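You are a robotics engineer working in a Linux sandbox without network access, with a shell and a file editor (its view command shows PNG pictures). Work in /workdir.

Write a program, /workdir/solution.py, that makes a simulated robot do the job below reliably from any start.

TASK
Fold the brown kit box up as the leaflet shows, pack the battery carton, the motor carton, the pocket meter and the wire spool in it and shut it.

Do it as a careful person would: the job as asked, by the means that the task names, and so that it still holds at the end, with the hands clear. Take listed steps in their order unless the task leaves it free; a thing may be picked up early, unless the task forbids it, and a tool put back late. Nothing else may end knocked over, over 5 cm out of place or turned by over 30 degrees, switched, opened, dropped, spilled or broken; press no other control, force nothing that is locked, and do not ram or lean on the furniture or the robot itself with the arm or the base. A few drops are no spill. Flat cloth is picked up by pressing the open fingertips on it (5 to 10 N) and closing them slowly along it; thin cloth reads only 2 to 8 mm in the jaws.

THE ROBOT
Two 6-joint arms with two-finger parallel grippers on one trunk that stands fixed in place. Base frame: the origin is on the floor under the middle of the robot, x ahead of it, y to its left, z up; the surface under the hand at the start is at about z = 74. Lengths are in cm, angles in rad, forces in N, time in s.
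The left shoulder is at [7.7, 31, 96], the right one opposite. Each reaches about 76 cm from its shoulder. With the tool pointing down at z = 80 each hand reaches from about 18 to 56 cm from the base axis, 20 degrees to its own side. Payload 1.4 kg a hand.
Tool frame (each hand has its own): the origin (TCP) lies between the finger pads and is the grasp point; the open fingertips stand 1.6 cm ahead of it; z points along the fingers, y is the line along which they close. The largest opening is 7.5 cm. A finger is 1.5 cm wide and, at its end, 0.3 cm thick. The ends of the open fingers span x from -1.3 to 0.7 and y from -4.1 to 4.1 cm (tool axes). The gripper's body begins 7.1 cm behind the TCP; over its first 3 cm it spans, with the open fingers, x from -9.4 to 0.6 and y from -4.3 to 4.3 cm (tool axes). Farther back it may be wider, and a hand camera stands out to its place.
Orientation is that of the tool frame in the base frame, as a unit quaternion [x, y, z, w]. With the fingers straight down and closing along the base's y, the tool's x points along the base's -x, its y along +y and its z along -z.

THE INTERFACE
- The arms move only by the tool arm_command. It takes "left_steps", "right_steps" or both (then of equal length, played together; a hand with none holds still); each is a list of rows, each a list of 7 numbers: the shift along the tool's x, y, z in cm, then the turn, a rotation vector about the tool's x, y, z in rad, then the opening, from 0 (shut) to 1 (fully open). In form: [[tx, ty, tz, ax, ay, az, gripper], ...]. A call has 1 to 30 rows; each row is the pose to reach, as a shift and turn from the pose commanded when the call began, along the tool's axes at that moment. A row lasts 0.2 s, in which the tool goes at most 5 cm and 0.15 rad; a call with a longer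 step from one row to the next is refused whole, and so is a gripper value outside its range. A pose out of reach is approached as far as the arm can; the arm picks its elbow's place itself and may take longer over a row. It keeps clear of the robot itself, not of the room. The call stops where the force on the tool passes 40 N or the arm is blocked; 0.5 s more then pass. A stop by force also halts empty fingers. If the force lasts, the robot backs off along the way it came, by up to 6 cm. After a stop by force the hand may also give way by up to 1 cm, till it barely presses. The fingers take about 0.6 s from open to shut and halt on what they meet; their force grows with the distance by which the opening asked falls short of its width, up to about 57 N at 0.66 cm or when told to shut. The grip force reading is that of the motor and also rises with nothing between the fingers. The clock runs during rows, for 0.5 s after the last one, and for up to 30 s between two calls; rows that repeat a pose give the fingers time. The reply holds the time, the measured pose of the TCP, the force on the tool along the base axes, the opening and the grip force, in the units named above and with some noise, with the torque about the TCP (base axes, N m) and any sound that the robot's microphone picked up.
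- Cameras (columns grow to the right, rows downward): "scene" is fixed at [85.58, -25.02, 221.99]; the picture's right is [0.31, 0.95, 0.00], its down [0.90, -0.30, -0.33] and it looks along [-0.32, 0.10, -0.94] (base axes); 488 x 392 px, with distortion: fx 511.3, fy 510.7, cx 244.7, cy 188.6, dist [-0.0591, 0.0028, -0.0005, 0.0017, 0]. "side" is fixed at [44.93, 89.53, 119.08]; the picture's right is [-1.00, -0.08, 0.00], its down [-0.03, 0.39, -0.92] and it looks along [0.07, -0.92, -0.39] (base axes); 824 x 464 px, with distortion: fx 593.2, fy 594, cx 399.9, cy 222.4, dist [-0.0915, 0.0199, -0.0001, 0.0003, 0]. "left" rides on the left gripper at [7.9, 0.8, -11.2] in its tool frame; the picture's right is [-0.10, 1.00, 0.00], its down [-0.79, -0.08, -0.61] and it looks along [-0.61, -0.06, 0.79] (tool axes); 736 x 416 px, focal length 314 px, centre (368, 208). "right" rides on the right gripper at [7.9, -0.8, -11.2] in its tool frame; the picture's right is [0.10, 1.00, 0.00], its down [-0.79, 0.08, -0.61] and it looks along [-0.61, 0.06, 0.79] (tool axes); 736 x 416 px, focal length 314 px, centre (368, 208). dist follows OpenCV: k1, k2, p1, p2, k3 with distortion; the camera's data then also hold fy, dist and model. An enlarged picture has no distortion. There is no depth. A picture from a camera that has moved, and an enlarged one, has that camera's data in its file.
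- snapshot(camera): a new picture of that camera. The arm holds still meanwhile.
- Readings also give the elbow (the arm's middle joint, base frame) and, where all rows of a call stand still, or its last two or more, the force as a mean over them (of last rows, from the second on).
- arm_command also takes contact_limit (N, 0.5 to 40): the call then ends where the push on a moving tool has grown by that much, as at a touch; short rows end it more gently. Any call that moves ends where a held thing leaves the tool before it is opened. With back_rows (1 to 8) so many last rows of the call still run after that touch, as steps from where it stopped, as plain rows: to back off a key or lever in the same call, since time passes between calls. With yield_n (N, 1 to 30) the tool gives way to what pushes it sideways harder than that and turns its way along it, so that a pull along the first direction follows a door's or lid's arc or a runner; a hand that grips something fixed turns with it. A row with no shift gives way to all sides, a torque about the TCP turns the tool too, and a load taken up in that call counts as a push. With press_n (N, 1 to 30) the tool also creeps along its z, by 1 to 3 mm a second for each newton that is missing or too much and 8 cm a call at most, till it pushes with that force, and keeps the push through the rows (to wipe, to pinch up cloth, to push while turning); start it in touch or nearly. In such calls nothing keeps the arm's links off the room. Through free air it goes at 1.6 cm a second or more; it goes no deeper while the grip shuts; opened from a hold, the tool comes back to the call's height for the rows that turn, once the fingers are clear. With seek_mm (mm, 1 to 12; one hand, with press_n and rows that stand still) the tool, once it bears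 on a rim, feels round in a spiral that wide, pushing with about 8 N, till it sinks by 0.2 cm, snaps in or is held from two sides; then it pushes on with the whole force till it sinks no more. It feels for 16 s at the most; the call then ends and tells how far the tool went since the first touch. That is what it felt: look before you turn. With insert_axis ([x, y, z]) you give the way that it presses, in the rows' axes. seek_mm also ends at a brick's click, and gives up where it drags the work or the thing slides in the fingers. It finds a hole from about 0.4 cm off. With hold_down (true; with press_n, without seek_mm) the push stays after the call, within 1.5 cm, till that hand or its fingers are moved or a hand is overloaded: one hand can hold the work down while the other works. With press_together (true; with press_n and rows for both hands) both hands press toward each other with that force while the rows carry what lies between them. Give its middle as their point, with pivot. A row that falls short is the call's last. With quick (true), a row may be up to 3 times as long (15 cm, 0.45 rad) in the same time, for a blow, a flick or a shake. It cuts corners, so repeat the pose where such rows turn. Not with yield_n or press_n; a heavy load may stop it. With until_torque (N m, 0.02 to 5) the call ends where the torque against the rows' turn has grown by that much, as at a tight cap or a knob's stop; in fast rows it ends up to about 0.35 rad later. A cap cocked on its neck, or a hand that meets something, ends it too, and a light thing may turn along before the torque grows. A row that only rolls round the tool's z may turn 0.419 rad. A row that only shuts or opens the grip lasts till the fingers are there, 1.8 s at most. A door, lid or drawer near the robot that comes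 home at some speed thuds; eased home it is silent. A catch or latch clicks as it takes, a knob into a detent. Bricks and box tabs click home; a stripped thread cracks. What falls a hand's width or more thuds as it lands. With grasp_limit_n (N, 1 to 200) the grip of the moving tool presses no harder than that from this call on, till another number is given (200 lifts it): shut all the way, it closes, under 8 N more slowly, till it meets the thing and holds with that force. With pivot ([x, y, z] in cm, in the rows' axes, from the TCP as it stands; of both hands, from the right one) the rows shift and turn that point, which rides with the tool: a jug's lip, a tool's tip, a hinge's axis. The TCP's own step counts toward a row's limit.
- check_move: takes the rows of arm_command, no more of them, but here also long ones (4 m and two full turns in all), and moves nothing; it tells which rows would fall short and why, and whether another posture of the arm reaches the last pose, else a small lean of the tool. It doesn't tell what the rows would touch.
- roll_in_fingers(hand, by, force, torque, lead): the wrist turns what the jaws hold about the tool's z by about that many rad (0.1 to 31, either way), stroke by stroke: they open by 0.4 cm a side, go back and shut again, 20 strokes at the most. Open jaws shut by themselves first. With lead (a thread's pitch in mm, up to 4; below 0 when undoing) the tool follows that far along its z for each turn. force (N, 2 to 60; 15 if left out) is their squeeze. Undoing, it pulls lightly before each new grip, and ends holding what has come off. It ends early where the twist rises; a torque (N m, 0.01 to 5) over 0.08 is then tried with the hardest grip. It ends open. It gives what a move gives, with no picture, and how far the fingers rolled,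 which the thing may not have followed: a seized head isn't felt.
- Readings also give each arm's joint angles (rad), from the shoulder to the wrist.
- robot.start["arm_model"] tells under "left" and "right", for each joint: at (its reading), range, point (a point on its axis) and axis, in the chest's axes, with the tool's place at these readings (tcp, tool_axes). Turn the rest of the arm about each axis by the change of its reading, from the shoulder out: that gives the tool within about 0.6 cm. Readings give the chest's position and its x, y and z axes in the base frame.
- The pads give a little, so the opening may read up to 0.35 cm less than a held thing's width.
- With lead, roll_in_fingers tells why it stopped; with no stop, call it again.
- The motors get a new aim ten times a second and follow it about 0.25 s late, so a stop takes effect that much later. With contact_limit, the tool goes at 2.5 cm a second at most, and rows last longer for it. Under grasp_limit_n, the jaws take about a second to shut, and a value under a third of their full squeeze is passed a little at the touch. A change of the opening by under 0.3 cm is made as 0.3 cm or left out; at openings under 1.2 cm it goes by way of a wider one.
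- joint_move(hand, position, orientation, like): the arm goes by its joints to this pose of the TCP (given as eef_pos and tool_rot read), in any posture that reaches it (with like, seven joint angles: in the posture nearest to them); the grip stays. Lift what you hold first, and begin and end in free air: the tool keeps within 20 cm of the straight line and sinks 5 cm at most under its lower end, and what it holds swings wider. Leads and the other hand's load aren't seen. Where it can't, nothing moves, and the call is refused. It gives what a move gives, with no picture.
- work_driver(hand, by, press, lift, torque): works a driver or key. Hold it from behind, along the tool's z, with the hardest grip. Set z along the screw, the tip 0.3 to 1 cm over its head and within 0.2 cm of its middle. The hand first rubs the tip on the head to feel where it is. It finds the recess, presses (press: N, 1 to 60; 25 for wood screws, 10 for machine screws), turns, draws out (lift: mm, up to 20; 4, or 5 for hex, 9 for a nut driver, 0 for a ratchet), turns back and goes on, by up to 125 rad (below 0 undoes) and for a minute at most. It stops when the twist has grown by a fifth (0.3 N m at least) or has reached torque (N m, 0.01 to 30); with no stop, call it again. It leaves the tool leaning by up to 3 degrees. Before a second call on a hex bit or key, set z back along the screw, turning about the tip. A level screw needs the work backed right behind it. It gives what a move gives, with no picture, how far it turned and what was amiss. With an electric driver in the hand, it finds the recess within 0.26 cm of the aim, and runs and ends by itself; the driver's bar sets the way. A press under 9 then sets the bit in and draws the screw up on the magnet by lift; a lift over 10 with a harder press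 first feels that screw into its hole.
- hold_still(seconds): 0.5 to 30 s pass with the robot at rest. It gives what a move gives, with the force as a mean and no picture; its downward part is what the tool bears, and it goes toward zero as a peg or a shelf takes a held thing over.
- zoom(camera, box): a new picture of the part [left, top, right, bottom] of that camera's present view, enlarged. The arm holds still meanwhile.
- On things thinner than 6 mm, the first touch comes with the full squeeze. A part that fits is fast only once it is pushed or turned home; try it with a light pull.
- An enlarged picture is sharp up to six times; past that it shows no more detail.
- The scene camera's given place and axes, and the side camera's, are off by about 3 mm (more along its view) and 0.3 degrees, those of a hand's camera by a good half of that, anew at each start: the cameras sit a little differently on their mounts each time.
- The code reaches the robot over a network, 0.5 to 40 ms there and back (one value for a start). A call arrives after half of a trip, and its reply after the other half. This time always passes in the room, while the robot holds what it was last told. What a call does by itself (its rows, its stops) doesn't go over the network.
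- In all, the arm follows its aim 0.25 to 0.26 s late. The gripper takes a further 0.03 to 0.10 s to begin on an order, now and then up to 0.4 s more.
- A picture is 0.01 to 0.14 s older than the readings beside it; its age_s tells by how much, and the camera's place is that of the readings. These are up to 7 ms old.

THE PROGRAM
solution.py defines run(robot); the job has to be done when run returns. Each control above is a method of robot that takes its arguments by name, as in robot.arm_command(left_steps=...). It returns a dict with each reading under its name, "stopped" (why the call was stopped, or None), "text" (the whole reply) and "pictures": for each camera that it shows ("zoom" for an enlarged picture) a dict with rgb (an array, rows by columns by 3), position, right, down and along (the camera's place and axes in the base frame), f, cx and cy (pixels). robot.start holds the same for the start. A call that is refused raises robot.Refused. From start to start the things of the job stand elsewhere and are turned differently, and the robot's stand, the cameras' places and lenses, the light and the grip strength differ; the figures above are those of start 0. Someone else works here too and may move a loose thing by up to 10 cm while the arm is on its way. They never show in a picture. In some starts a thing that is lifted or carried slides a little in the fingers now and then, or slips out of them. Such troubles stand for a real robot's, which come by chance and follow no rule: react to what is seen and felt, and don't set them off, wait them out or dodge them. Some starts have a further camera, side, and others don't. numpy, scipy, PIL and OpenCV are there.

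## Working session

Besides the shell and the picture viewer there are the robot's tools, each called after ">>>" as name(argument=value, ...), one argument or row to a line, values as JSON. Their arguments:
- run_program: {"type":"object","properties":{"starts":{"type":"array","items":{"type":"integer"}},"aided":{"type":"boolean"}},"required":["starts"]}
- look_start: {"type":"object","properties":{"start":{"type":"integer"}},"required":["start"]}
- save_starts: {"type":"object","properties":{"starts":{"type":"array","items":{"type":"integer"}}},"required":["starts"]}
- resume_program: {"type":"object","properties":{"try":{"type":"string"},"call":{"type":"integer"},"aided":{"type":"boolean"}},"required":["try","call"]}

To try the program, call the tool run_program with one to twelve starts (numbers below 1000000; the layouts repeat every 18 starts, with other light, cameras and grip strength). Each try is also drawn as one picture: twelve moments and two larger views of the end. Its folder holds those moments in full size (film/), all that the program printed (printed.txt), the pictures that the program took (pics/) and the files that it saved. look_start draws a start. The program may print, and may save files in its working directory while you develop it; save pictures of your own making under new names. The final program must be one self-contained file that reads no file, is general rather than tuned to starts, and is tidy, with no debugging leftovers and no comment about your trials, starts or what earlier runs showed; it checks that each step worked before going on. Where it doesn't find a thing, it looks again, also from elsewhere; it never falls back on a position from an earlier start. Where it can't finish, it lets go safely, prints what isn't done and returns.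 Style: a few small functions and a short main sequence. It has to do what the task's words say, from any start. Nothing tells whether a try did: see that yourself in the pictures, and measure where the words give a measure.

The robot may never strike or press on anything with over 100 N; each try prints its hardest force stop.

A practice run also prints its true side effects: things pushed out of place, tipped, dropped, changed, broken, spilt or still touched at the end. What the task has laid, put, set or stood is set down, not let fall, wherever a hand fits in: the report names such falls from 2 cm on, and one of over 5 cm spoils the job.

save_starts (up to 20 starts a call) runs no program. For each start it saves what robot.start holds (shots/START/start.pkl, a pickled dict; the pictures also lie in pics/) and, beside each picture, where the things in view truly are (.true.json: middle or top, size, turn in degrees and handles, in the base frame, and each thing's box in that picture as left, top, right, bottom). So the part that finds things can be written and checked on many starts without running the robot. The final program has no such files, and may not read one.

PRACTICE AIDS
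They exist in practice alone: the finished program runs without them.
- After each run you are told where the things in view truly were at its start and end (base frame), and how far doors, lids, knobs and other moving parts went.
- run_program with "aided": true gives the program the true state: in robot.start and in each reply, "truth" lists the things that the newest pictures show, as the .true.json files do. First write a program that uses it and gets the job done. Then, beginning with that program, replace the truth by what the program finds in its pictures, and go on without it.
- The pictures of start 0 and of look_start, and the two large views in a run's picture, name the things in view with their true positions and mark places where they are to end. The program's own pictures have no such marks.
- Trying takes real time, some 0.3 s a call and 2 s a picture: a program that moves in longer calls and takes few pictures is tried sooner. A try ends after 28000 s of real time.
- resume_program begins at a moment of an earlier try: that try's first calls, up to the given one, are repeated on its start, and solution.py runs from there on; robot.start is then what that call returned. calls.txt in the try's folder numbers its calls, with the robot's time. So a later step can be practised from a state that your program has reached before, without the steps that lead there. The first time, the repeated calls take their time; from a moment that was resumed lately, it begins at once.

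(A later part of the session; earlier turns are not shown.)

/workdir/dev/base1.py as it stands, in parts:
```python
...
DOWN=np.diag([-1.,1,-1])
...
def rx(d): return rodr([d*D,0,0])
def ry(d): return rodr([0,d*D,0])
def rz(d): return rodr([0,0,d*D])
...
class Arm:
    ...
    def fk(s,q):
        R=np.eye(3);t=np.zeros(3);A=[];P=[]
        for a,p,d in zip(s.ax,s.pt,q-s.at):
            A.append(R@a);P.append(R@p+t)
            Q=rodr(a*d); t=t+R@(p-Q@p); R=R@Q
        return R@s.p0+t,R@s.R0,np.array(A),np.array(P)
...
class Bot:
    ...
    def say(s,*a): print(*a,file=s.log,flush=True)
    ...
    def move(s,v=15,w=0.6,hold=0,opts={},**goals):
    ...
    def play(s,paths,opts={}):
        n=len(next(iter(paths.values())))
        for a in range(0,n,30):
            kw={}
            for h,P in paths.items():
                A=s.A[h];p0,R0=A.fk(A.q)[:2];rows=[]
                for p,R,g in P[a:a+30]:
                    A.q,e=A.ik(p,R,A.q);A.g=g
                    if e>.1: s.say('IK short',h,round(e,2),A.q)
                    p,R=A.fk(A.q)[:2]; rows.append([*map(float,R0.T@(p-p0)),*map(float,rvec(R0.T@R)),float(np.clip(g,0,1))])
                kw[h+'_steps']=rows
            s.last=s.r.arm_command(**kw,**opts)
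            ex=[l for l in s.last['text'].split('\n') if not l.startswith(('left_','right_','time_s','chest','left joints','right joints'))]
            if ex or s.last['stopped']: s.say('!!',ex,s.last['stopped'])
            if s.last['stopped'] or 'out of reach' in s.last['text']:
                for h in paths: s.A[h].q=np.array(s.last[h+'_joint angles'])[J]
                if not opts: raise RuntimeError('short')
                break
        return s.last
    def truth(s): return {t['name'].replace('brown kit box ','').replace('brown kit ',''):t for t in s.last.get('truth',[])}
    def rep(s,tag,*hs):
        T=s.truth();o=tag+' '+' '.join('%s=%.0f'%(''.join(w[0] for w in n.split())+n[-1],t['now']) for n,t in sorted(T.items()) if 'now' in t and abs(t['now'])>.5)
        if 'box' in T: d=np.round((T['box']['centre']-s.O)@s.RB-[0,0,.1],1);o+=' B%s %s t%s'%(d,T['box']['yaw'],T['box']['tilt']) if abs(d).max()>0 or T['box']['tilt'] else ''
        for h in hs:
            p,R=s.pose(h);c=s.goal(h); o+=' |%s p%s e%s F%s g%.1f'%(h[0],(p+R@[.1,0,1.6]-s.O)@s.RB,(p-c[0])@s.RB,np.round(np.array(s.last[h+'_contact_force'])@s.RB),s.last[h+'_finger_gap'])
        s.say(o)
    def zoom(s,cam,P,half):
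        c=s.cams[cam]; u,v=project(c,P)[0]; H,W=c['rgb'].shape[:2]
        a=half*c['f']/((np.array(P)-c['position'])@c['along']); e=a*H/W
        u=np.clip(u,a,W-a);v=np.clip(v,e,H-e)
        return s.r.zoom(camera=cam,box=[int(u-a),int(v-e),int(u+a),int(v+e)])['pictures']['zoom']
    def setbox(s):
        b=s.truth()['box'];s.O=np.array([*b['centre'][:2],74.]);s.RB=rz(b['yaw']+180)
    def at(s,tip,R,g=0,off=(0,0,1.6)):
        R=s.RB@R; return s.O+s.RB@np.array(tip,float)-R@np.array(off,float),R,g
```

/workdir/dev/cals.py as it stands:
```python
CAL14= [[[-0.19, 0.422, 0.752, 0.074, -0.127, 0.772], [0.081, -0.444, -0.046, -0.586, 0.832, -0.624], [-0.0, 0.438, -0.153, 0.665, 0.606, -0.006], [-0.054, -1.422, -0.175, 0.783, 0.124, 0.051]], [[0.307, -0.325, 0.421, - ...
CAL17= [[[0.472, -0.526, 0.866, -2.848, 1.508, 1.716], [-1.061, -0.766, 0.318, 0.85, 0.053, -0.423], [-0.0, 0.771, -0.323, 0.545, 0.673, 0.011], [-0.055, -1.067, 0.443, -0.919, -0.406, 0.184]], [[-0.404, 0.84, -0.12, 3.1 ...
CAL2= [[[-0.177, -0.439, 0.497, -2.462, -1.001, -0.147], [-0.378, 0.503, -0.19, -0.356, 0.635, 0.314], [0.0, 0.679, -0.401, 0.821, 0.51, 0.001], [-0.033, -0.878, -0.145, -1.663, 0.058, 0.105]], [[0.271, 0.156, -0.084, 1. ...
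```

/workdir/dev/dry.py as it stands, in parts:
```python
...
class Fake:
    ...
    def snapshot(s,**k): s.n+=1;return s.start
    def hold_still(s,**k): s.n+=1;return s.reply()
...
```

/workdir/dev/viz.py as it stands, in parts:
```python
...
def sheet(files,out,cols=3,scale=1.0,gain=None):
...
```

>>> run_program(
  starts=[17],
  aided=true,
)

```text
start 17: the program crashed; ended at 56 s after 45 calls; force stops 0; side effects: kit box is still touched; picture: runs/009_start17/film.png
truly, at the start (base frame, cm): brown kit box middle [40.8, 5.0, 74.1], turned -178.0 degrees; battery carton middle [63.6, 24.4, 74.8], turned -121.0 degrees; brown kit box inside top [40.9, 4.9, 74.3], turned -178.0 degrees; motor carton middle [29.4, 28.1, 75.1], turned -89.0 degrees; pocket meter middle [60.7, 7.6, 75.0], turned 176.0 degrees; wire spool middle [37.8, 31.6, 75.0], turned 59.0 degrees; brown kit box right back ear middle [30.1, -6.8, 74.1], turned to 0.0 degrees (shut 90.0, open 0.0); brown kit box right side middle [29.8, 4.7, 74.1], turned to 0.0 degrees (shut 90.0, open 0.0); brown kit box right front ear middle [29.5, 16.5, 74.1], turned to -0.0 degrees (shut 90.0, open 0.0); brown kit box inner wall middle [40.4, 22.0, 74.1], turned to 0.0 degrees (shut 90.0, open 0.0); brown kit box wall top middle [40.5, 19.3, 74.1], turned to -0.0 degrees (shut 90.0, open 0.0); brown kit box front wall middle [40.5, 16.6, 74.1], turned to -0.0 degrees (shut 90.0, open 0.0); brown kit box back wall middle [41.2, -6.5, 74.1], turned to -0.0 degrees (shut 90.0, open 0.0); brown kit box right lid wing middle [31.4, -18.2, 74.1], turned to 0.0 degrees (shut 90.0, open 0.0); brown kit box lid middle [41.5, -17.6, 74.1], turned to 0.0 degrees (shut 90.0, open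 0.0); brown kit box left front ear middle [51.6, 17.1, 74.1], turned to -0.0 degrees (shut 90.0, open 0.0)
truly, at the end (base frame, cm): brown kit box middle [42.4, 4.2, 74.1], turned -175.0 degrees; battery carton middle [63.6, 24.4, 74.8], turned -121.0 degrees; brown kit box inside top [42.4, 4.0, 74.3], turned -175.0 degrees; motor carton middle [29.4, 28.1, 75.1], turned -89.0 degrees; pocket meter middle [60.7, 7.6, 75.0], turned 176.0 degrees; wire spool middle [37.8, 31.6, 75.0], turned 59.0 degrees; brown kit box right side middle [31.3, 3.3, 74.1], turned to -0.0 degrees (shut 90.0, open 0.0); brown kit box front wall middle [41.4, 15.7, 74.1], turned to 0.0 degrees (shut 90.0, open 0.0); brown kit box left front ear middle [52.4, 16.7, 74.2], turned to 0.0 degrees (shut 90.0, open 0.0); brown kit box wall top middle [41.2, 18.4, 74.2], turned to -0.0 degrees (shut 90.0, open 0.0); brown kit box left side middle [53.4, 5.0, 74.2], turned to 0.1 degrees (shut 90.0, open 0.0); brown kit box right back ear middle [32.3, -8.2, 74.2], turned to 0.0 degrees (shut 90.0, open 0.0); brown kit box inner wall middle [41.0, 21.1, 74.2], turned to -0.0 degrees (shut 90.0, open 0.0); brown kit box right front ear middle [30.4, 15.0, 74.2], turned to 0.0 degrees (shut 90.0, open 0.0); brown kit box back wall middle [43.3, -7.4, 74.1], turned to 0.0 degrees (shut 90.0, open 0.0); brown kit box left back ear middle [54.3, -6.5, 74.2], turned to 0.0 degrees (shut 90.0, open 0.0)
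truly, parts that move: brown kit box right back ear turns from 90 (shut) to 0 (open) degrees: 0 at the start, 0 to 0 on the way, 0 at the end; brown kit box right side turns from 90 (shut) to 0 (open) degrees: 0 at the start, 0 to 0 on the way, -0 at the end; brown kit box right front ear turns from 90 (shut) to 0 (open) degrees: -0 at the start, -0 to -0 on the way, 0 at the end; brown kit box inner wall turns from 90 (shut) to 0 (open) degrees: 0 at the start, 0 to 0 on the way, -0 at the end; brown kit box wall top turns from 90 (shut) to 0 (open) degrees: -0 at the start, -0 to -0 on the way, -0 at the end; brown kit box front wall turns from 90 (shut) to 0 (open) degrees: -0 at the start, -0 to -0 on the way, 0 at the end; brown kit box back wall turns from 90 (shut) to 0 (open) degrees: -0 at the start, -0 to -0 on the way, 0 at the end; brown kit box right lid wing turns from 90 (shut) to 0 (open) degrees: 0 at the start, 0 to 0 on the way, 0 at the end
Traceback (most recent call last):
  File "solution.py", line 124, in run
    trial('pad6',ry(-6)@rz(90)@DOWN,.8,2.2)
    ~~~~~^^^^^^^^^^^^^^^^^^^^^^^^^^^^^^^^^^
  File "solution.py", line 114, in trial
    b.move(right=b.at((e+push,y,-.3),R,g,off),v=3,hold=1); b.rep(tag+' push','right')
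    ~~~~~~^^^^^^^^^^^^^^^^^^^^^^^^^^^^^^^^^^^^^^^^^^^^^^^
  File "solution.py", line 64, in move
    return s.play(paths,opts)
           ~~~~~~^^^^^^^^^^^^
  File "solution.py", line 81, in play
    if not opts: raise RuntimeError('short')
                 ^^^^^^^^^^^^^^^^^^^^^^^^^^^
RuntimeError: short
```

```bash
cd /workdir; ./L
```

```text
/workdir/runs/009_start17
pad12 push  B[ 0.1 -0.1 -0. ] -178.0 t0 |r p[-10.78  -2.96   0.63] e[-0.76  0.05  0.27] F[-5. -6.  4.] g4.5
   up0.5  B[ 0.2 -0.1 -0. ] -178.0 t0 |r p[-10.68  -3.03   0.75] e[-0.65 -0.02 -0.4 ] F[-1. -1. -0.] g4.5
   up1.0  B[ 0.2 -0.1 -0. ] -178.0 t0 |r p[-10.42  -3.14   1.13] e[-0.4  -0.13 -0.53] F[-1.  1. -0.] g4.5
   up1.5  B[ 0.2 -0.1 -0. ] -178.0 t0 |r p[-10.32  -2.97   1.71] e[-0.31  0.03 -0.45] F[-0.  1. -1.] g4.5
   up2.0  B[ 0.2 -0.1 -0. ] -178.0 t0 |r p[-10.29  -2.91   2.3 ] e[-0.28  0.09 -0.36] F[ 3.  6. -2.] g4.5
   off  B[ 0.2 -0.1 -0. ] -178.0 t0
pad12 push  B[ 0.7 -0.4 -0. ] -178.0 t0 |r p[-10.16  -3.05   0.57] e[-1.21 -0.04  0.21] F[-4. -1.  1.] g4.5
   up0.5  B[ 0.8 -0.4 -0. ] -177.0 t0 |r p[-10.06  -3.11   0.69] e[-1.1  -0.1  -0.46] F[-2.  0. -0.] g4.5
   up1.0  B[ 0.8 -0.4 -0. ] -177.0 t0 |r p[-9.42 -3.37  1.21] e[-0.49 -0.35 -0.45] F[-1.  0. -1.] g4.5
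   up1.5  B[ 0.8 -0.4 -0. ] -177.0 t0 |r p[-9.24 -2.93  1.84] e[-0.32  0.07 -0.32] F[-0.  0. -0.] g4.5
   up2.0  B[ 0.8 -0.4 -0. ] -177.0 t0 |r p[-9.28 -2.99  2.2 ] e[-0.36  0.02 -0.46] F[ 0.  0. -1.] g4.5
   off  B[ 0.8 -0.5 -0. ] -177.0 t0
pad20 push  B[ 0.8 -0.5 -0. ] -177.0 t0 |r p[-10.21  -2.9    0.97] e[-0.76  0.1   0.32] F[-5. -2.  2.] g4.5
   up0.5  B[ 0.8 -0.5 -0. ] -177.0 t0 |r p[-10.19  -3.08   1.06] e[-0.73 -0.07 -0.39] F[-2.  1. -0.] g4.5
   up1.0  B[ 0.8 -0.5 -0. ] -177.0 t0 |r p[-9.78 -3.01  1.59] e[-0.33 -0.01 -0.36] F[ 3.  4. -3.] g4.5
   up1.5  B[ 0.8 -0.5 -0. ] -177.0 t0 |r p[-9.71 -2.95  2.1 ] e[-0.27  0.05 -0.35] F[ 1.  1. -0.] g4.5
   up2.0  B[ 0.8 -0.5 -0. ] -177.0 t0 |r p[-9.75 -3.    2.59] e[-0.31  0.   -0.36] F[-0.  1. -1.] g4.5
   off  B[ 0.8 -0.5 -0. ] -177.0 t0
pad20 push  B[ 1.5 -0.9 -0. ] -175.0 t0 |r p[-9.47 -3.04  0.97] e[-1.   -0.03  0.33] F[-3. -1.  4.] g4.5
   up0.5  B[ 1.5 -0.9 -0. ] -175.0 t0 |r p[-9.45 -3.01  1.05] e[-0.98  0.   -0.39] F[-2.  1. -0.] g4.5
   up1.0  B[ 1.5 -0.9 -0. ] -175.0 t0 |r p[-9.13 -3.27  1.4 ] e[-0.67 -0.25 -0.55] F[ 0.  1. -1.] g4.5
   up1.5  B[ 1.5 -0.9 -0. ] -175.0 t0 |r p[-8.75 -3.02  2.05] e[-0.31 -0.02 -0.41] F[-0. -0. -0.] g4.5
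   up2.0  B[ 1.5 -0.9 -0. ] -175.0 t0 |r p[-8.64 -3.05  2.59] e[-0.2  -0.05 -0.36] F[ 1.  1. -2.] g4.5
   off  B[ 1.6 -0.9 -0. ] -175.0 t0
!! ['right hand out of reach, approached as far as the arm can: row 3 (row 3: the arm would meet the other arm; short by 0.3 cm and 0.0 rad)'] None
           ~~~~~~^^^^^^^^^^^^
  File "solution.py", line 81, in play
    if not opts: raise RuntimeError('short')
                 ^^^^^^^^^^^^^^^^^^^^^^^^^^^
RuntimeError: short
```

```bash
cd /workdir; python3 - <<'EOF'
import sys;sys.path.insert(0,'dev')
from viz import *
f=sorted(glob.glob('runs/009_start17/pics/*zoom.png'))[:3]+sorted(glob.glob('runs/008_start17/pics/*right.png'))[1:9:3]
sheet(f,'tmp/a.png',3,.62,.6)
EOF
```

```text
(no output)
```

View /workdir/tmp/a.png

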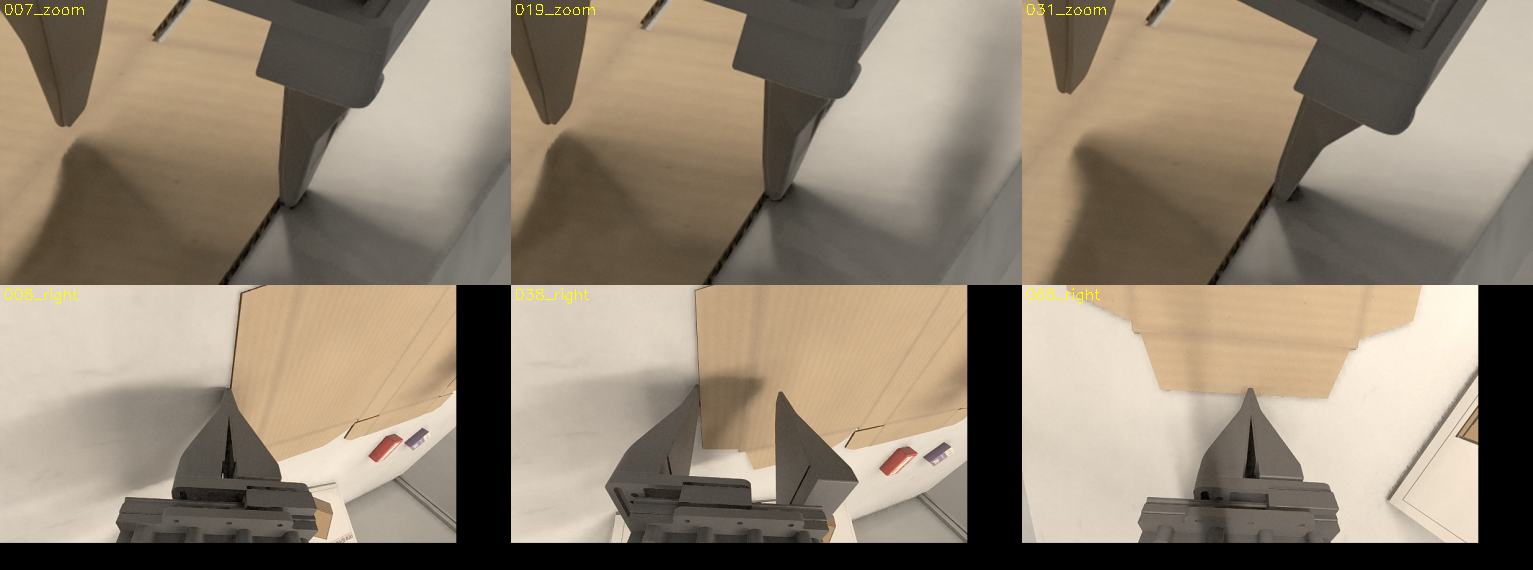

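```bash
cd /workdir; python3 - <<'EOF'
s=open('dev/base1.py').read()
s=s.replace("""'%s=%.0f'%(''.join(w[0] for w in n.split())+n[-1],t['now']) for n,t in sorted(T.items()) if 'now' in t and abs(t['now'])>.5)""","""'%s=%.1f'%(''.join(w[0] for w in n.split()).upper()+('g' if 'wing' in n else ''),t['now']) for n,t in sorted(T.items()) if 'now' in t and abs(t['now'])>.15)""")
s=s.replace("o+=' |%s p%s e%s F%s g%.1f'%(h[0],(p+R@[.1,0,1.6]-s.O)@s.RB,(p-c[0])@s.RB,np.round(np.array(s.last[h+'_contact_force'])@s.RB),s.last[h+'_finger_gap'])","o+=' |%s %.2f,%.2f,%.2f e%.2f,%.2f,%.2f F%.0f,%.0f,%.0f'%(h[0],*(p+R@[.1,0,1.8]-s.O)@s.RB,*(p-c[0])@s.RB,*np.array(s.last[h+'_contact_force'])@s.RB)")
s=s.replace("o+=' B%s %s t%s'%(d,T['box']['yaw'],T['box']['tilt']) if abs(d).max()>0 or","o+=' B%.1f,%.1f,%.1f y%.0f t%s'%(*d,T['box']['yaw'],T['box']['tilt']) if abs(d).max()>.15 or")
open('dev/base1.py','w').write(s)
EOF
cat > dev/e4.py <<'EOF'
TIP=(.1,0,1.8)
def run(robot):
    b=Bot(robot,CAL17); b.setbox()
    RL=rx(-20)@rz(-90)@DOWN
    b.move(left=b.at((0,4,6),RL,0,TIP),right=b.at((0,-38,12),DOWN,0,TIP))
    b.move(left=b.at((0,-2,-2),RL,0,TIP),v=5)
    R=rx(55)@DOWN;g=.6;off=(.1,-3.75*g,1.8);e=-35.25
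    def go(y,z,tag,v=2):
        b.move(right=b.at((0,y,z),R,g,off),v=v,hold=1); b.rep(tag,'right')
    go(e-1,3,'',15);go(e-1,-.3,'');robot.snapshot(camera='scene')
    go(e+1.5,-.3,'push')
    for z in(.3,.6,.9,1.2,1.5,2,2.5): go(e+1.5,z,'z%.1f'%z)
    robot.snapshot(camera='right')
    for a in (10,15,20,30,40,50,60,70):
        go(-12-21*np.cos(a*D),23*np.sin(a*D),'a%d'%a,5)
        if a in (20,50): robot.snapshot(camera='side');robot.snapshot(camera='scene')
    for a in (60,50,40,30,20,10):
        go(-12-21*np.cos(a*D),23*np.sin(a*D),'a%d'%a,5)
    go(-40,3,'off',10);robot.snapshot(camera='side');robot.snapshot(camera='scene')
    b.last=robot.hold_still(seconds=10);b.rep('10s')
EOF
cat dev/base1.py dev/cals.py dev/e4.py > solution.py; python3 dev/dry.py 17 | head -8
```

```text
(no output)
```

>>> run_program(
  starts=[17],
  aided=true,
)

```text
start 17: the program ran to its end; ended at 54 s after 36 calls; force stops 0; side effects: kit box is still touched; picture: runs/010_start17/film.png
truly, at the start (base frame, cm): brown kit box middle [40.8, 5.0, 74.1], turned -178.0 degrees; battery carton middle [63.6, 24.4, 74.8], turned -121.0 degrees; brown kit box inside top [40.9, 4.9, 74.3], turned -178.0 degrees; motor carton middle [29.4, 28.1, 75.1], turned -89.0 degrees; pocket meter middle [60.7, 7.6, 75.0], turned 176.0 degrees; wire spool middle [37.8, 31.6, 75.0], turned 59.0 degrees; brown kit box right back ear middle [30.1, -6.8, 74.1], turned to 0.0 degrees (shut 90.0, open 0.0); brown kit box right side middle [29.8, 4.7, 74.1], turned to 0.0 degrees (shut 90.0, open 0.0); brown kit box right front ear middle [29.5, 16.5, 74.1], turned to -0.0 degrees (shut 90.0, open 0.0); brown kit box inner wall middle [40.4, 22.0, 74.1], turned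 to 0.0 degrees (shut 90.0, open 0.0); brown kit box wall top middle [40.5, 19.3, 74.1], turned to -0.0 degrees (shut 90.0, open 0.0); brown kit box front wall middle [40.5, 16.6, 74.1], turned to -0.0 degrees (shut 90.0, open 0.0); brown kit box back wall middle [41.2, -6.5, 74.1], turned to -0.0 degrees (shut 90.0, open 0.0); brown kit box right lid wing middle [31.4, -18.2, 74.1], turned to 0.0 degrees (shut 90.0, open 0.0); brown kit box lid middle [41.5, -17.6, 74.1], turned to 0.0 degrees (shut 90.0, open 0.0); brown kit box left front ear middle [51.6, 17.1, 74.1], turned to -0.0 degrees (shut 90.0, open 0.0)
truly, at the end (base frame, cm): brown kit box middle [41.3, 4.4, 74.1], turned -178.0 degrees; battery carton middle [63.6, 24.4, 74.8], turned -121.0 degrees; brown kit box inside top [41.3, 4.3, 74.3], turned -178.0 degrees; motor carton middle [29.4, 28.1, 75.1], turned -89.0 degrees; pocket meter middle [60.7, 7.6, 75.0], turned 176.0 degrees; wire spool middle [37.8, 31.6, 75.0], turned 59.0 degrees; brown kit box lid flap middle [42.4, -28.1, 79.2], turned to 0.9 degrees (shut 90.0, open 0.0); brown kit box left side middle [52.4, 4.8, 74.2], turned to 0.0 degrees (shut 90.0, open 0.0); brown kit box right side middle [30.3, 4.1, 74.2], turned to 0.0 degrees (shut 90.0, open 0.0); brown kit box back wall middle [41.7, -7.1, 74.1], turned to 0.0 degrees (shut 90.0, open 0.0); brown kit box front wall middle [40.9, 16.0, 74.1], turned to 0.0 degrees (shut 90.0, open 0.0); brown kit box wall top middle [40.8, 18.8, 74.2], turned to -0.0 degrees (shut 90.0, open 0.0); brown kit box left back ear middle [52.8, -6.7, 74.2], turned to 0.0 degrees (shut 90.0, open 0.0); brown kit box right back ear middle [30.7, -7.4, 74.2], turned to 0.1 degrees (shut 90.0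, open 0.0); brown kit box left front ear middle [52.0, 16.6, 74.2], turned to -0.0 degrees (shut 90.0, open 0.0); brown kit box right front ear middle [29.9, 15.8, 74.2], turned to -0.0 degrees (shut 90.0, open 0.0)
truly, parts that move: brown kit box right back ear turns from 90 (shut) to 0 (open) degrees: 0 at the start, 0 to 0.1 on the way, 0.1 at the end; brown kit box right side turns from 90 (shut) to 0 (open) degrees: 0 at the start, 0 to 0 on the way, 0 at the end; brown kit box right front ear turns from 90 (shut) to 0 (open) degrees: -0 at the start, -0 to -0 on the way, -0 at the end; brown kit box inner wall turns from 90 (shut) to 0 (open) degrees: 0 at the start, 0 to 0 on the way, 0 at the end; brown kit box wall top turns from 90 (shut) to 0 (open) degrees: -0 at the start, -0 to -0 on the way, -0 at the end; brown kit box front wall turns from 90 (shut) to 0 (open) degrees: -0 at the start, -0 to -0 on the way, 0 at the end; brown kit box back wall turns from 90 (shut) to 0 (open) degrees: -0 at the start, -0 to 7.6 on the way, 0 at the end; brown kit box right lid wing turns from 90 (shut) to 0 (open) degrees: 0 at the start, 0 to 0 on the way, 0 at the end
```

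```bash
cd /workdir; ./L
```

```text
/workdir/runs/010_start17
  B0.4,-0.6,-0.0 y-178 t0 |r 0.07,-34.93,5.02 e0.07,0.03,0.19 F-2,1,1
  B0.4,-0.6,-0.0 y-178 t0 |r -0.02,-34.92,2.17 e-0.01,0.04,0.63 F-2,1,2
push  B0.4,-0.6,-0.0 y-178 t0 |r 0.13,-34.15,2.09 e0.09,-1.67,0.58 F2,-9,3
z0.3  B0.4,-0.6,-0.0 y-178 t0 |r 0.13,-34.15,2.13 e0.09,-1.67,0.02 F2,-9,1
z0.6  B0.4,-0.6,-0.0 y-178 t0 |r 0.13,-34.11,2.17 e0.10,-1.62,-0.22 F1,-7,2
z0.9  B0.4,-0.6,-0.0 y-178 t0 |r 0.10,-34.06,2.15 e0.08,-1.56,-0.54 F3,-6,0
z1.2 L=0.2 B0.4,-0.6,-0.0 y-178 t0 |r 0.15,-34.08,2.24 e0.12,-1.58,-0.75 F2,-7,-1
z1.5 BW=0.2 L=0.7 B0.4,-0.6,-0.0 y-178 t0 |r 0.12,-34.10,2.48 e0.09,-1.59,-0.80 F1,-7,-2
z2.0 BW=0.6 L=1.1 B0.4,-0.6,-0.0 y-178 t0 |r 0.13,-34.07,2.79 e0.10,-1.56,-0.98 F-1,-4,-1
z2.5 BW=1.1 L=1.8 B0.4,-0.6,-0.0 y-178 t0 |r 0.15,-34.01,3.36 e0.13,-1.50,-0.92 F3,-6,-2
a10 BW=1.9 L=4.5 LF=1.4 B0.5,-0.6,-0.0 y-178 t0 |r 0.33,-33.75,4.79 e0.28,-2.29,-0.95 F-1,-8,0
a15 BW=3.4 L=7.8 LF=2.6 B0.5,-0.5,-0.0 y-178 t0 |r 0.39,-33.36,6.76 e0.34,-2.29,-0.93 F1,-9,0
a20 BW=5.2 L=10.9 LF=3.9 B0.5,-0.5,-0.0 y-178 t0 |r 0.36,-32.87,8.73 e0.31,-2.35,-0.87 F-1,-7,1
a30 BW=7.0 L=19.3 LF=5.2 B0.5,-0.5,-0.0 y-178 t0 |r 0.33,-31.41,12.40 e0.29,-2.42,-0.82 F-1,-7,2
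a40 L=41.9 LF=5.2 B0.5,-0.5,-0.0 y-178 t0 |r 0.29,-28.27,16.58 e0.25,-1.43,0.01 F7,-9,2
a50 L=54.4 LF=5.1 B0.5,-0.5,-0.0 y-178 t0 |r 0.27,-24.92,19.65 e0.25,-0.70,0.19 F0,-3,2
a60 BW=3.5 L=61.4 LF=4.7 B0.5,-0.5,-0.0 y-178 t0 |r 0.23,-21.60,21.90 e0.21,-0.39,0.14 F3,-2,1
a70 BW=7.6 L=67.6 LF=4.1 B0.5,-0.5,-0.0 y-178 t0 |r 0.20,-18.06,23.50 e0.19,-0.17,0.05 F2,-1,1
a60 BW=3.6 L=63.1 LF=3.4 B0.5,-0.5,-0.0 y-178 t0 |r 0.08,-21.18,22.12 e0.07,0.03,0.36 F-1,1,0
a50 L=56.7 LF=3.2 B0.5,-0.5,-0.0 y-178 t0 |r 0.19,-24.45,20.06 e0.16,-0.25,0.59 F-2,-0,2
a40 L=46.2 LF=2.9 B0.5,-0.5,-0.0 y-178 t0 |r 0.25,-27.41,17.58 e0.22,-0.61,0.96 F-4,-1,4
a30 L=34.1 LF=2.6 B0.5,-0.5,-0.0 y-178 t0 |r 0.32,-30.25,14.19 e0.27,-1.32,0.88 F-1,-5,4
a20 L=20.4 LF=2.6 B0.5,-0.5,-0.0 y-178 t0 |r 0.33,-32.52,9.61 e0.29,-2.01,-0.01 F-0,-6,3
a10 L=8.1 LF=1.7 B0.5,-0.5,-0.0 y-178 t0 |r 0.32,-33.67,5.20 e0.29,-2.20,-0.52 F-2,-6,1
off LF=0.9 B0.5,-0.5,-0.0 y-178 t0 |r 0.14,-38.73,4.92 e0.08,0.00,0.13 F-1,1,0
10s LF=0.9 B0.5,-0.6,-0.0 y-178 t0
```

```bash
cd /workdir; cat > dev/e5.py <<'EOF'
TIP=(.1,0,1.8)
def run(robot):
    b=Bot(robot,CAL17); b.setbox()
    b.move(left=b.at((2,24,18),DOWN,1,TIP),right=b.at((-5,-22,18),DOWN,1,TIP)); robot.snapshot(camera='scene')
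    for h,s,F in(('right',-1,10),('left',1,6)):
        c=(b.truth()['box']['centre']-b.O)@b.RB
        def pose(a,gap,z=0,g=None):
            R=ry(-s*a)@rz(90)@DOWN
            return b.at((c[0]+s*7.3,c[1],.28+z),R,gap/7.5 if g is None else g,(.1,s*gap/2,1.8))
        b.move(**{h:pose(-3,7.3,6)}); b.move(**{h:pose(-3,7.3,.5)},hold=1);b.rep('over',h)
        b.move(**{h:pose(-3,7.3,-2.5)},v=3,hold=1);b.rep('down',h)
        b.play({h:[pose(-3,6.2,-2.5,0)]*8},dict(grasp_limit_n=F));b.rep('shut %s %s'%(b.last[h+'_finger_gap'],b.last[h+'_finger_force']),h)
        robot.snapshot(camera=h);robot.snapshot(camera='scene')
        for a in(2,6,10,15,20,25,30):
            b.move(**{h:pose(a,b.last[h+'_finger_gap'],-2.5,0)},v=3,w=.2,hold=1) if 0 else b.play({h:[pose(a,b.last[h+'_finger_gap'],-2.5,0)]*3})
            b.rep('a%d %s %s'%(a,b.last[h+'_finger_gap'],b.last[h+'_finger_force']),h)
        robot.snapshot(camera=h);b.zoom('side',b.O+[s*9,0,2],12);robot.snapshot(camera='scene')
        gap=b.last[h+'_finger_gap']
        b.play({h:[pose(30,gap,z,1) for z in np.linspace(-2.5,6,12)]});b.rep('open',h)
        b.move(**{h:b.at((s*3,s*23,18),DOWN,1,TIP)});robot.snapshot(camera='scene');b.rep('away')
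EOF
cat dev/base1.py dev/cals.py dev/e5.py > solution.py; python3 dev/dry.py 17 | grep -v gaps| head -8
```

```text
IK short right 1.0 [ 0.85  1.61  0.15  1.52  1.27 -0.81]
IK short right 1.0 [ 0.85  1.61  0.15  1.52  1.27 -0.81]
IK short right 1.0 [ 0.85  1.61  0.15  1.52  1.27 -0.81]
IK short right 2.53 [ 0.83  1.62  0.15  1.52  1.22 -0.84]
IK short right 2.53 [ 0.83  1.62  0.15  1.52  1.22 -0.84]
call 20 row too long 0
```

>>> run_program(
  starts=[17],
  aided=true,
)

```text
start 17: the program crashed; ended at 23 s after 20 calls; force stops 0; side effects: none; picture: runs/011_start17/film.png
truly, at the start (base frame, cm): brown kit box middle [40.8, 5.0, 74.1], turned -178.0 degrees; battery carton middle [63.6, 24.4, 74.8], turned -121.0 degrees; brown kit box inside top [40.9, 4.9, 74.3], turned -178.0 degrees; motor carton middle [29.4, 28.1, 75.1], turned -89.0 degrees; pocket meter middle [60.7, 7.6, 75.0], turned 176.0 degrees; wire spool middle [37.8, 31.6, 75.0], turned 59.0 degrees; brown kit box right back ear middle [30.1, -6.8, 74.1], turned to 0.0 degrees (shut 90.0, open 0.0); brown kit box right side middle [29.8, 4.7, 74.1], turned to 0.0 degrees (shut 90.0, open 0.0); brown kit box right front ear middle [29.5, 16.5, 74.1], turned to -0.0 degrees (shut 90.0, open 0.0); brown kit box inner wall middle [40.4, 22.0, 74.1], turned to 0.0 degrees (shut 90.0, open 0.0); brown kit box wall top middle [40.5, 19.3, 74.1], turned to -0.0 degrees (shut 90.0, open 0.0); brown kit box front wall middle [40.5, 16.6, 74.1], turned to -0.0 degrees (shut 90.0, open 0.0); brown kit box back wall middle [41.2, -6.5, 74.1], turned to -0.0 degrees (shut 90.0, open 0.0); brown kit box right lid wing middle [31.4, -18.2, 74.1], turned to 0.0 degrees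 (shut 90.0, open 0.0); brown kit box lid middle [41.5, -17.6, 74.1], turned to 0.0 degrees (shut 90.0, open 0.0); brown kit box left front ear middle [51.6, 17.1, 74.1], turned to -0.0 degrees (shut 90.0, open 0.0)
truly, at the end (base frame, cm): brown kit box middle [48.5, 5.8, 74.2], turned 172.0 degrees; battery carton middle [63.6, 24.4, 74.8], turned -121.0 degrees; brown kit box inside top [48.5, 5.6, 74.3], turned 172.0 degrees; motor carton middle [29.4, 28.1, 75.1], turned -89.0 degrees; pocket meter middle [65.3, 6.4, 75.0], turned 172.0 degrees; wire spool middle [37.8, 31.6, 75.0], turned 59.0 degrees; brown kit box right side middle [37.6, 7.2, 74.2], turned to 0.2 degrees (shut 90.0, open 0.0); brown kit box right front ear middle [39.1, 18.9, 74.2], turned to 0.5 degrees (shut 90.0, open 0.0); brown kit box right back ear middle [36.1, -4.2, 74.2], turned to 0.6 degrees (shut 90.0, open 0.0); brown kit box front wall middle [50.1, 17.2, 74.2], turned to 0.0 degrees (shut 90.0, open 0.0); brown kit box wall top middle [50.4, 20.0, 74.2], turned to 0.0 degrees (shut 90.0, open 0.0); brown kit box back wall middle [47.0, -5.7, 74.2], turned to -0.0 degrees (shut 90.0, open 0.0); brown kit box inner wall middle [50.8, 22.6, 74.2], turned to 0.0 degrees (shut 90.0, open 0.0); brown kit box left side middle [59.5, 4.3, 74.2], turned to 0.0 degrees (shut 90.0, open 0.0); brown kit box left front ear middle [61.0, 16.0, 74.2], turned to 0.2 degrees (shut 90.0, open 0.0); brown kit box right lid wing middle [35.6, -15.7, 74.2], turned to 0.1 degrees (shut 90.0, open 0.0)
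truly, parts that move: brown kit box right back ear turns from 90 (shut) to 0 (open) degrees: 0 at the start, 0 to 0.6 on the way, 0.6 at the end; brown kit box right side turns from 90 (shut) to 0 (open) degrees: 0 at the start, 0 to 0.6 on the way, 0.2 at the end; brown kit box right front ear turns from 90 (shut) to 0 (open) degrees: -0 at the start, -0 to 0.5 on the way, 0.5 at the end; brown kit box inner wall turns from 90 (shut) to 0 (open) degrees: 0 at the start, 0 to 0 on the way, 0 at the end; brown kit box wall top turns from 90 (shut) to 0 (open) degrees: -0 at the start, -0 to -0 on the way, 0 at the end; brown kit box front wall turns from 90 (shut) to 0 (open) degrees: -0 at the start, -0 to 0.3 on the way, 0 at the end; brown kit box back wall turns from 90 (shut) to 0 (open) degrees: -0 at the start, -0 to -0 on the way, -0 at the end; brown kit box right lid wing turns from 90 (shut) to 0 (open) degrees: 0 at the start, 0 to 0.1 on the way, 0.1 at the end
Traceback (most recent call last):
  File "solution.py", line 122, in run
    b.move(**{h:b.at((s*3,s*23,18),DOWN,1,TIP)});robot.snapshot(camera='scene');b.rep('away')
    ~~~~~~^^^^^^^^^^^^^^^^^^^^^^^^^^^^^^^^^^^^^^
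  File "solution.py", line 64, in move
    return s.play(paths,opts)
           ~~~~~~^^^^^^^^^^^^
  File "solution.py", line 76, in play
    s.last=s.r.arm_command(**kw,**opts)
           ~~~~~~~~~~~~~~~^^^^^^^^^^^^^
Refused: row 1 steps farther than a row can; nothing moved
```

```bash
cd /workdir; ./L
```

```text
/workdir/runs/011_start17
over  |r -11.01,-0.02,0.91 e-0.06,-0.02,0.32 F1,1,0
down  |r -10.96,0.04,0.08 e-0.01,0.04,2.49 F-2,-4,9
shut 4.59 4.7 RS=0.6 |r -10.76,0.11,0.06 e-0.37,0.12,2.44 F1,4,10
a2 2.84 0.0  B1.0,0.2,-0.0 y-179 t0 |r -9.80,0.28,0.17 e-0.22,0.28,2.31 F-5,-7,8
a6 0.1 0.0  B0.7,0.3,-0.0 y-178 t0 |r -8.77,0.39,0.26 e-0.07,0.38,2.33 F6,6,6
a10 0.07 0.1  B0.7,0.3,-0.0 y-178 t0 |r -8.61,0.33,0.19 e-1.20,0.32,2.39 F-4,-1,7
a15 0.07 0.1  B0.7,0.3,-0.0 y-178 t0 |r -8.62,0.38,0.18 e-1.21,0.36,2.37 F-1,1,7
IK short right 1.13 [ 0.85  1.61  0.15  1.52  1.27 -0.81]
IK short right 1.13 [ 0.85  1.61  0.15  1.52  1.27 -0.81]
IK short right 1.13 [ 0.85  1.61  0.15  1.52  1.27 -0.81]
a20 0.07 0.0 FW=0.3 RBE=0.2 RFE=0.2 B1.8,0.8,-0.0 y-179 t0 |r -8.02,0.54,-0.54 e-2.72,-1.72,2.70 F1,3,5
IK short right 2.47 [ 0.83  1.62  0.15  1.52  1.22 -0.84]
IK short right 2.47 [ 0.83  1.62  0.15  1.52  1.22 -0.84]
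IK short right 2.47 [ 0.83  1.62  0.15  1.52  1.22 -0.84]
a25 0.07 0.1 FW=0.3 RBE=0.2 RFE=0.2 B1.8,0.8,-0.0 y-179 t0 |r -7.14,1.44,0.21 e-1.88,-0.79,3.88 F-2,-2,11
IK short right 4.41 [ 0.81  1.63  0.15  1.52  1.17 -0.88]
IK short right 4.41 [ 0.81  1.63  0.15  1.52  1.17 -0.88]
IK short right 4.41 [ 0.81  1.63  0.15  1.52  1.17 -0.88]
a30 0.07 0.0 FW=0.3 RBE=0.2 RFE=0.2 B1.8,0.8,-0.0 y-179 t0 |r -7.20,1.49,0.26 e-1.94,-0.69,4.23 F-2,-0,12
IK short right 4.41 [ 0.81  1.63  0.15  1.52  1.17 -0.88]
IK short right 4.67 [ 0.81  1.61  0.15  1.52  1.17 -0.88]
IK short right 4.95 [ 0.81  1.6   0.15  1.52  1.17 -0.88]
IK short right 5.24 [ 0.81  1.58  0.15  1.52  1.17 -0.88]
IK short right 5.55 [ 0.81  1.57  0.15  1.52  1.17 -0.88]
IK short right 5.87 [ 0.81  1.55  0.15  1.52  1.17 -0.88]
IK short right 6.2 [ 0.81  1.53  0.15  1.52  1.17 -0.88]
IK short right 6.55 [ 0.81  1.52  0.15  1.52  1.17 -0.88]
IK short right 6.9 [ 0.81  1.5   0.15  1.52  1.17 -0.88]
IK short right 7.27 [ 0.81  1.49  0.15  1.52  1.17 -0.88]
IK short right 7.64 [ 0.8   1.47  0.15  1.52  1.17 -0.88]
IK short right 8.02 [ 0.8   1.46  0.15  1.52  1.17 -0.88]
open LFE=0.2 RBE=0.6 RFE=0.5 RS=0.2 B7.7,0.5,0.1 y172 t0 |r -2.78,4.76,3.79 e-0.27,-0.06,-0.38 F0,-0,-2
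IK short right 29.3 [ 0.79  2.04  0.05  1.52  1.18 -0.8 ]
IK short right 29.52 [ 0.76  2.04  0.05  1.52  1.2  -0.71]
IK short right 29.83 [ 0.73  2.04  0.05  1.52  1.23 -0.62]
IK short right 30.21 [ 0.7   2.04  0.05  1.52  1.25 -0.53]
IK short right 30.67 [ 0.67  2.04  0.05  1.52  1.28 -0.45]
IK short right 31.2 [ 0.64  2.04  0.05  1.52  1.3  -0.37]
IK short right 31.8 [ 0.6   2.04  0.05  1.52  1.33 -0.29]
IK short right 32.48 [ 0.57  2.04  0.05  1.52  1.36 -0.21]
IK short right 33.21 [ 0.53  2.04  0.05  1.52  1.38 -0.14]
IK short right 34.01 [ 0.49  2.04  0.05  1.52  1.41 -0.06]
IK short right 34.85 [0.45 2.04 0.05 1.52 1.44 0.01]
IK short right 35.74 [0.4  2.04 0.05 1.52 1.47 0.08]
IK short right 36.67 [0.36 2.04 0.05 1.52 1.49 0.15]
IK short right 37.64 [0.31 2.04 0.05 1.52 1.52 0.22]
           ~~~~~~~~~~~~^^
Refused: row 1 steps farther than a row can; nothing moved
```

```bash
cd /workdir; python3 - <<'EOF'
s=open('dev/base1.py').read()
s=s.replace("if e>.1: s.say('IK short',h,round(e,2),A.q)","if e>.3: raise RuntimeError(f'IK short {h} {e:.2f} {A.q} at {(p-s.O)@s.RB}')")
open('dev/base1.py','w').write(s)
EOF
cat > dev/e6.py <<'EOF'
TIP=(.1,0,1.8)
def run(robot):
    b=Bot(robot,CAL17); b.setbox()
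    RL=rz(-90)@DOWN
    b.move(left=(np.array([38,14,83.]),DOWN,1),right=(np.array([38,-14,90.]),DOWN,1))
    def look():
        c=robot.snapshot(camera='left')['pictures']['left']; b.cams=dict(left=c)
        p,R=b.pose('right');pl,Rl=b.pose('left');p0,R0=b.A['left'].fk(np.array(b.last['left_joint angles'])[J])[:2]
        P=p0+R0@Rl.T@(p+R@[0,0,1]-pl); b.say(np.linalg.norm(P-c['position']),(P-c['position'])@R/np.linalg.norm(P-c['position']))
        b.zoom('left',P,3.2)
    b.move(left=(np.array([38,8,80.]),rx(-25)@RL,1))
    b.move(right=(np.array([38,-5,89.]),rx(10)@rz(0)@DOWN,.15),hold=2);look()
    b.move(right=(np.array([38,-5,89.]),rx(30)@rz(90)@DOWN,.15),hold=2);look()
    b.move(right=(np.array([38,-5,89.]),rx(30)@rz(45)@DOWN,.15),hold=2);look()
    c=robot.snapshot(camera='right')['pictures']['right']
    robot.zoom(camera='right',box=[310,130,430,198])
EOF
cat dev/base1.py dev/cals.py dev/e6.py > solution.py; python3 dev/dry.py 17 2>&1| tail -8; cat tmp/log.txt
```

```text
!! [''] None
!! [''] None
!! [''] None
38.76250179583048 [-0.35 -0.88  0.31]
!! [''] None
38.44989866082455 [ 0.94 -0.35 -0.01]
!! [''] None
38.45026339561402 [ 0.41 -0.91 -0.01]
```

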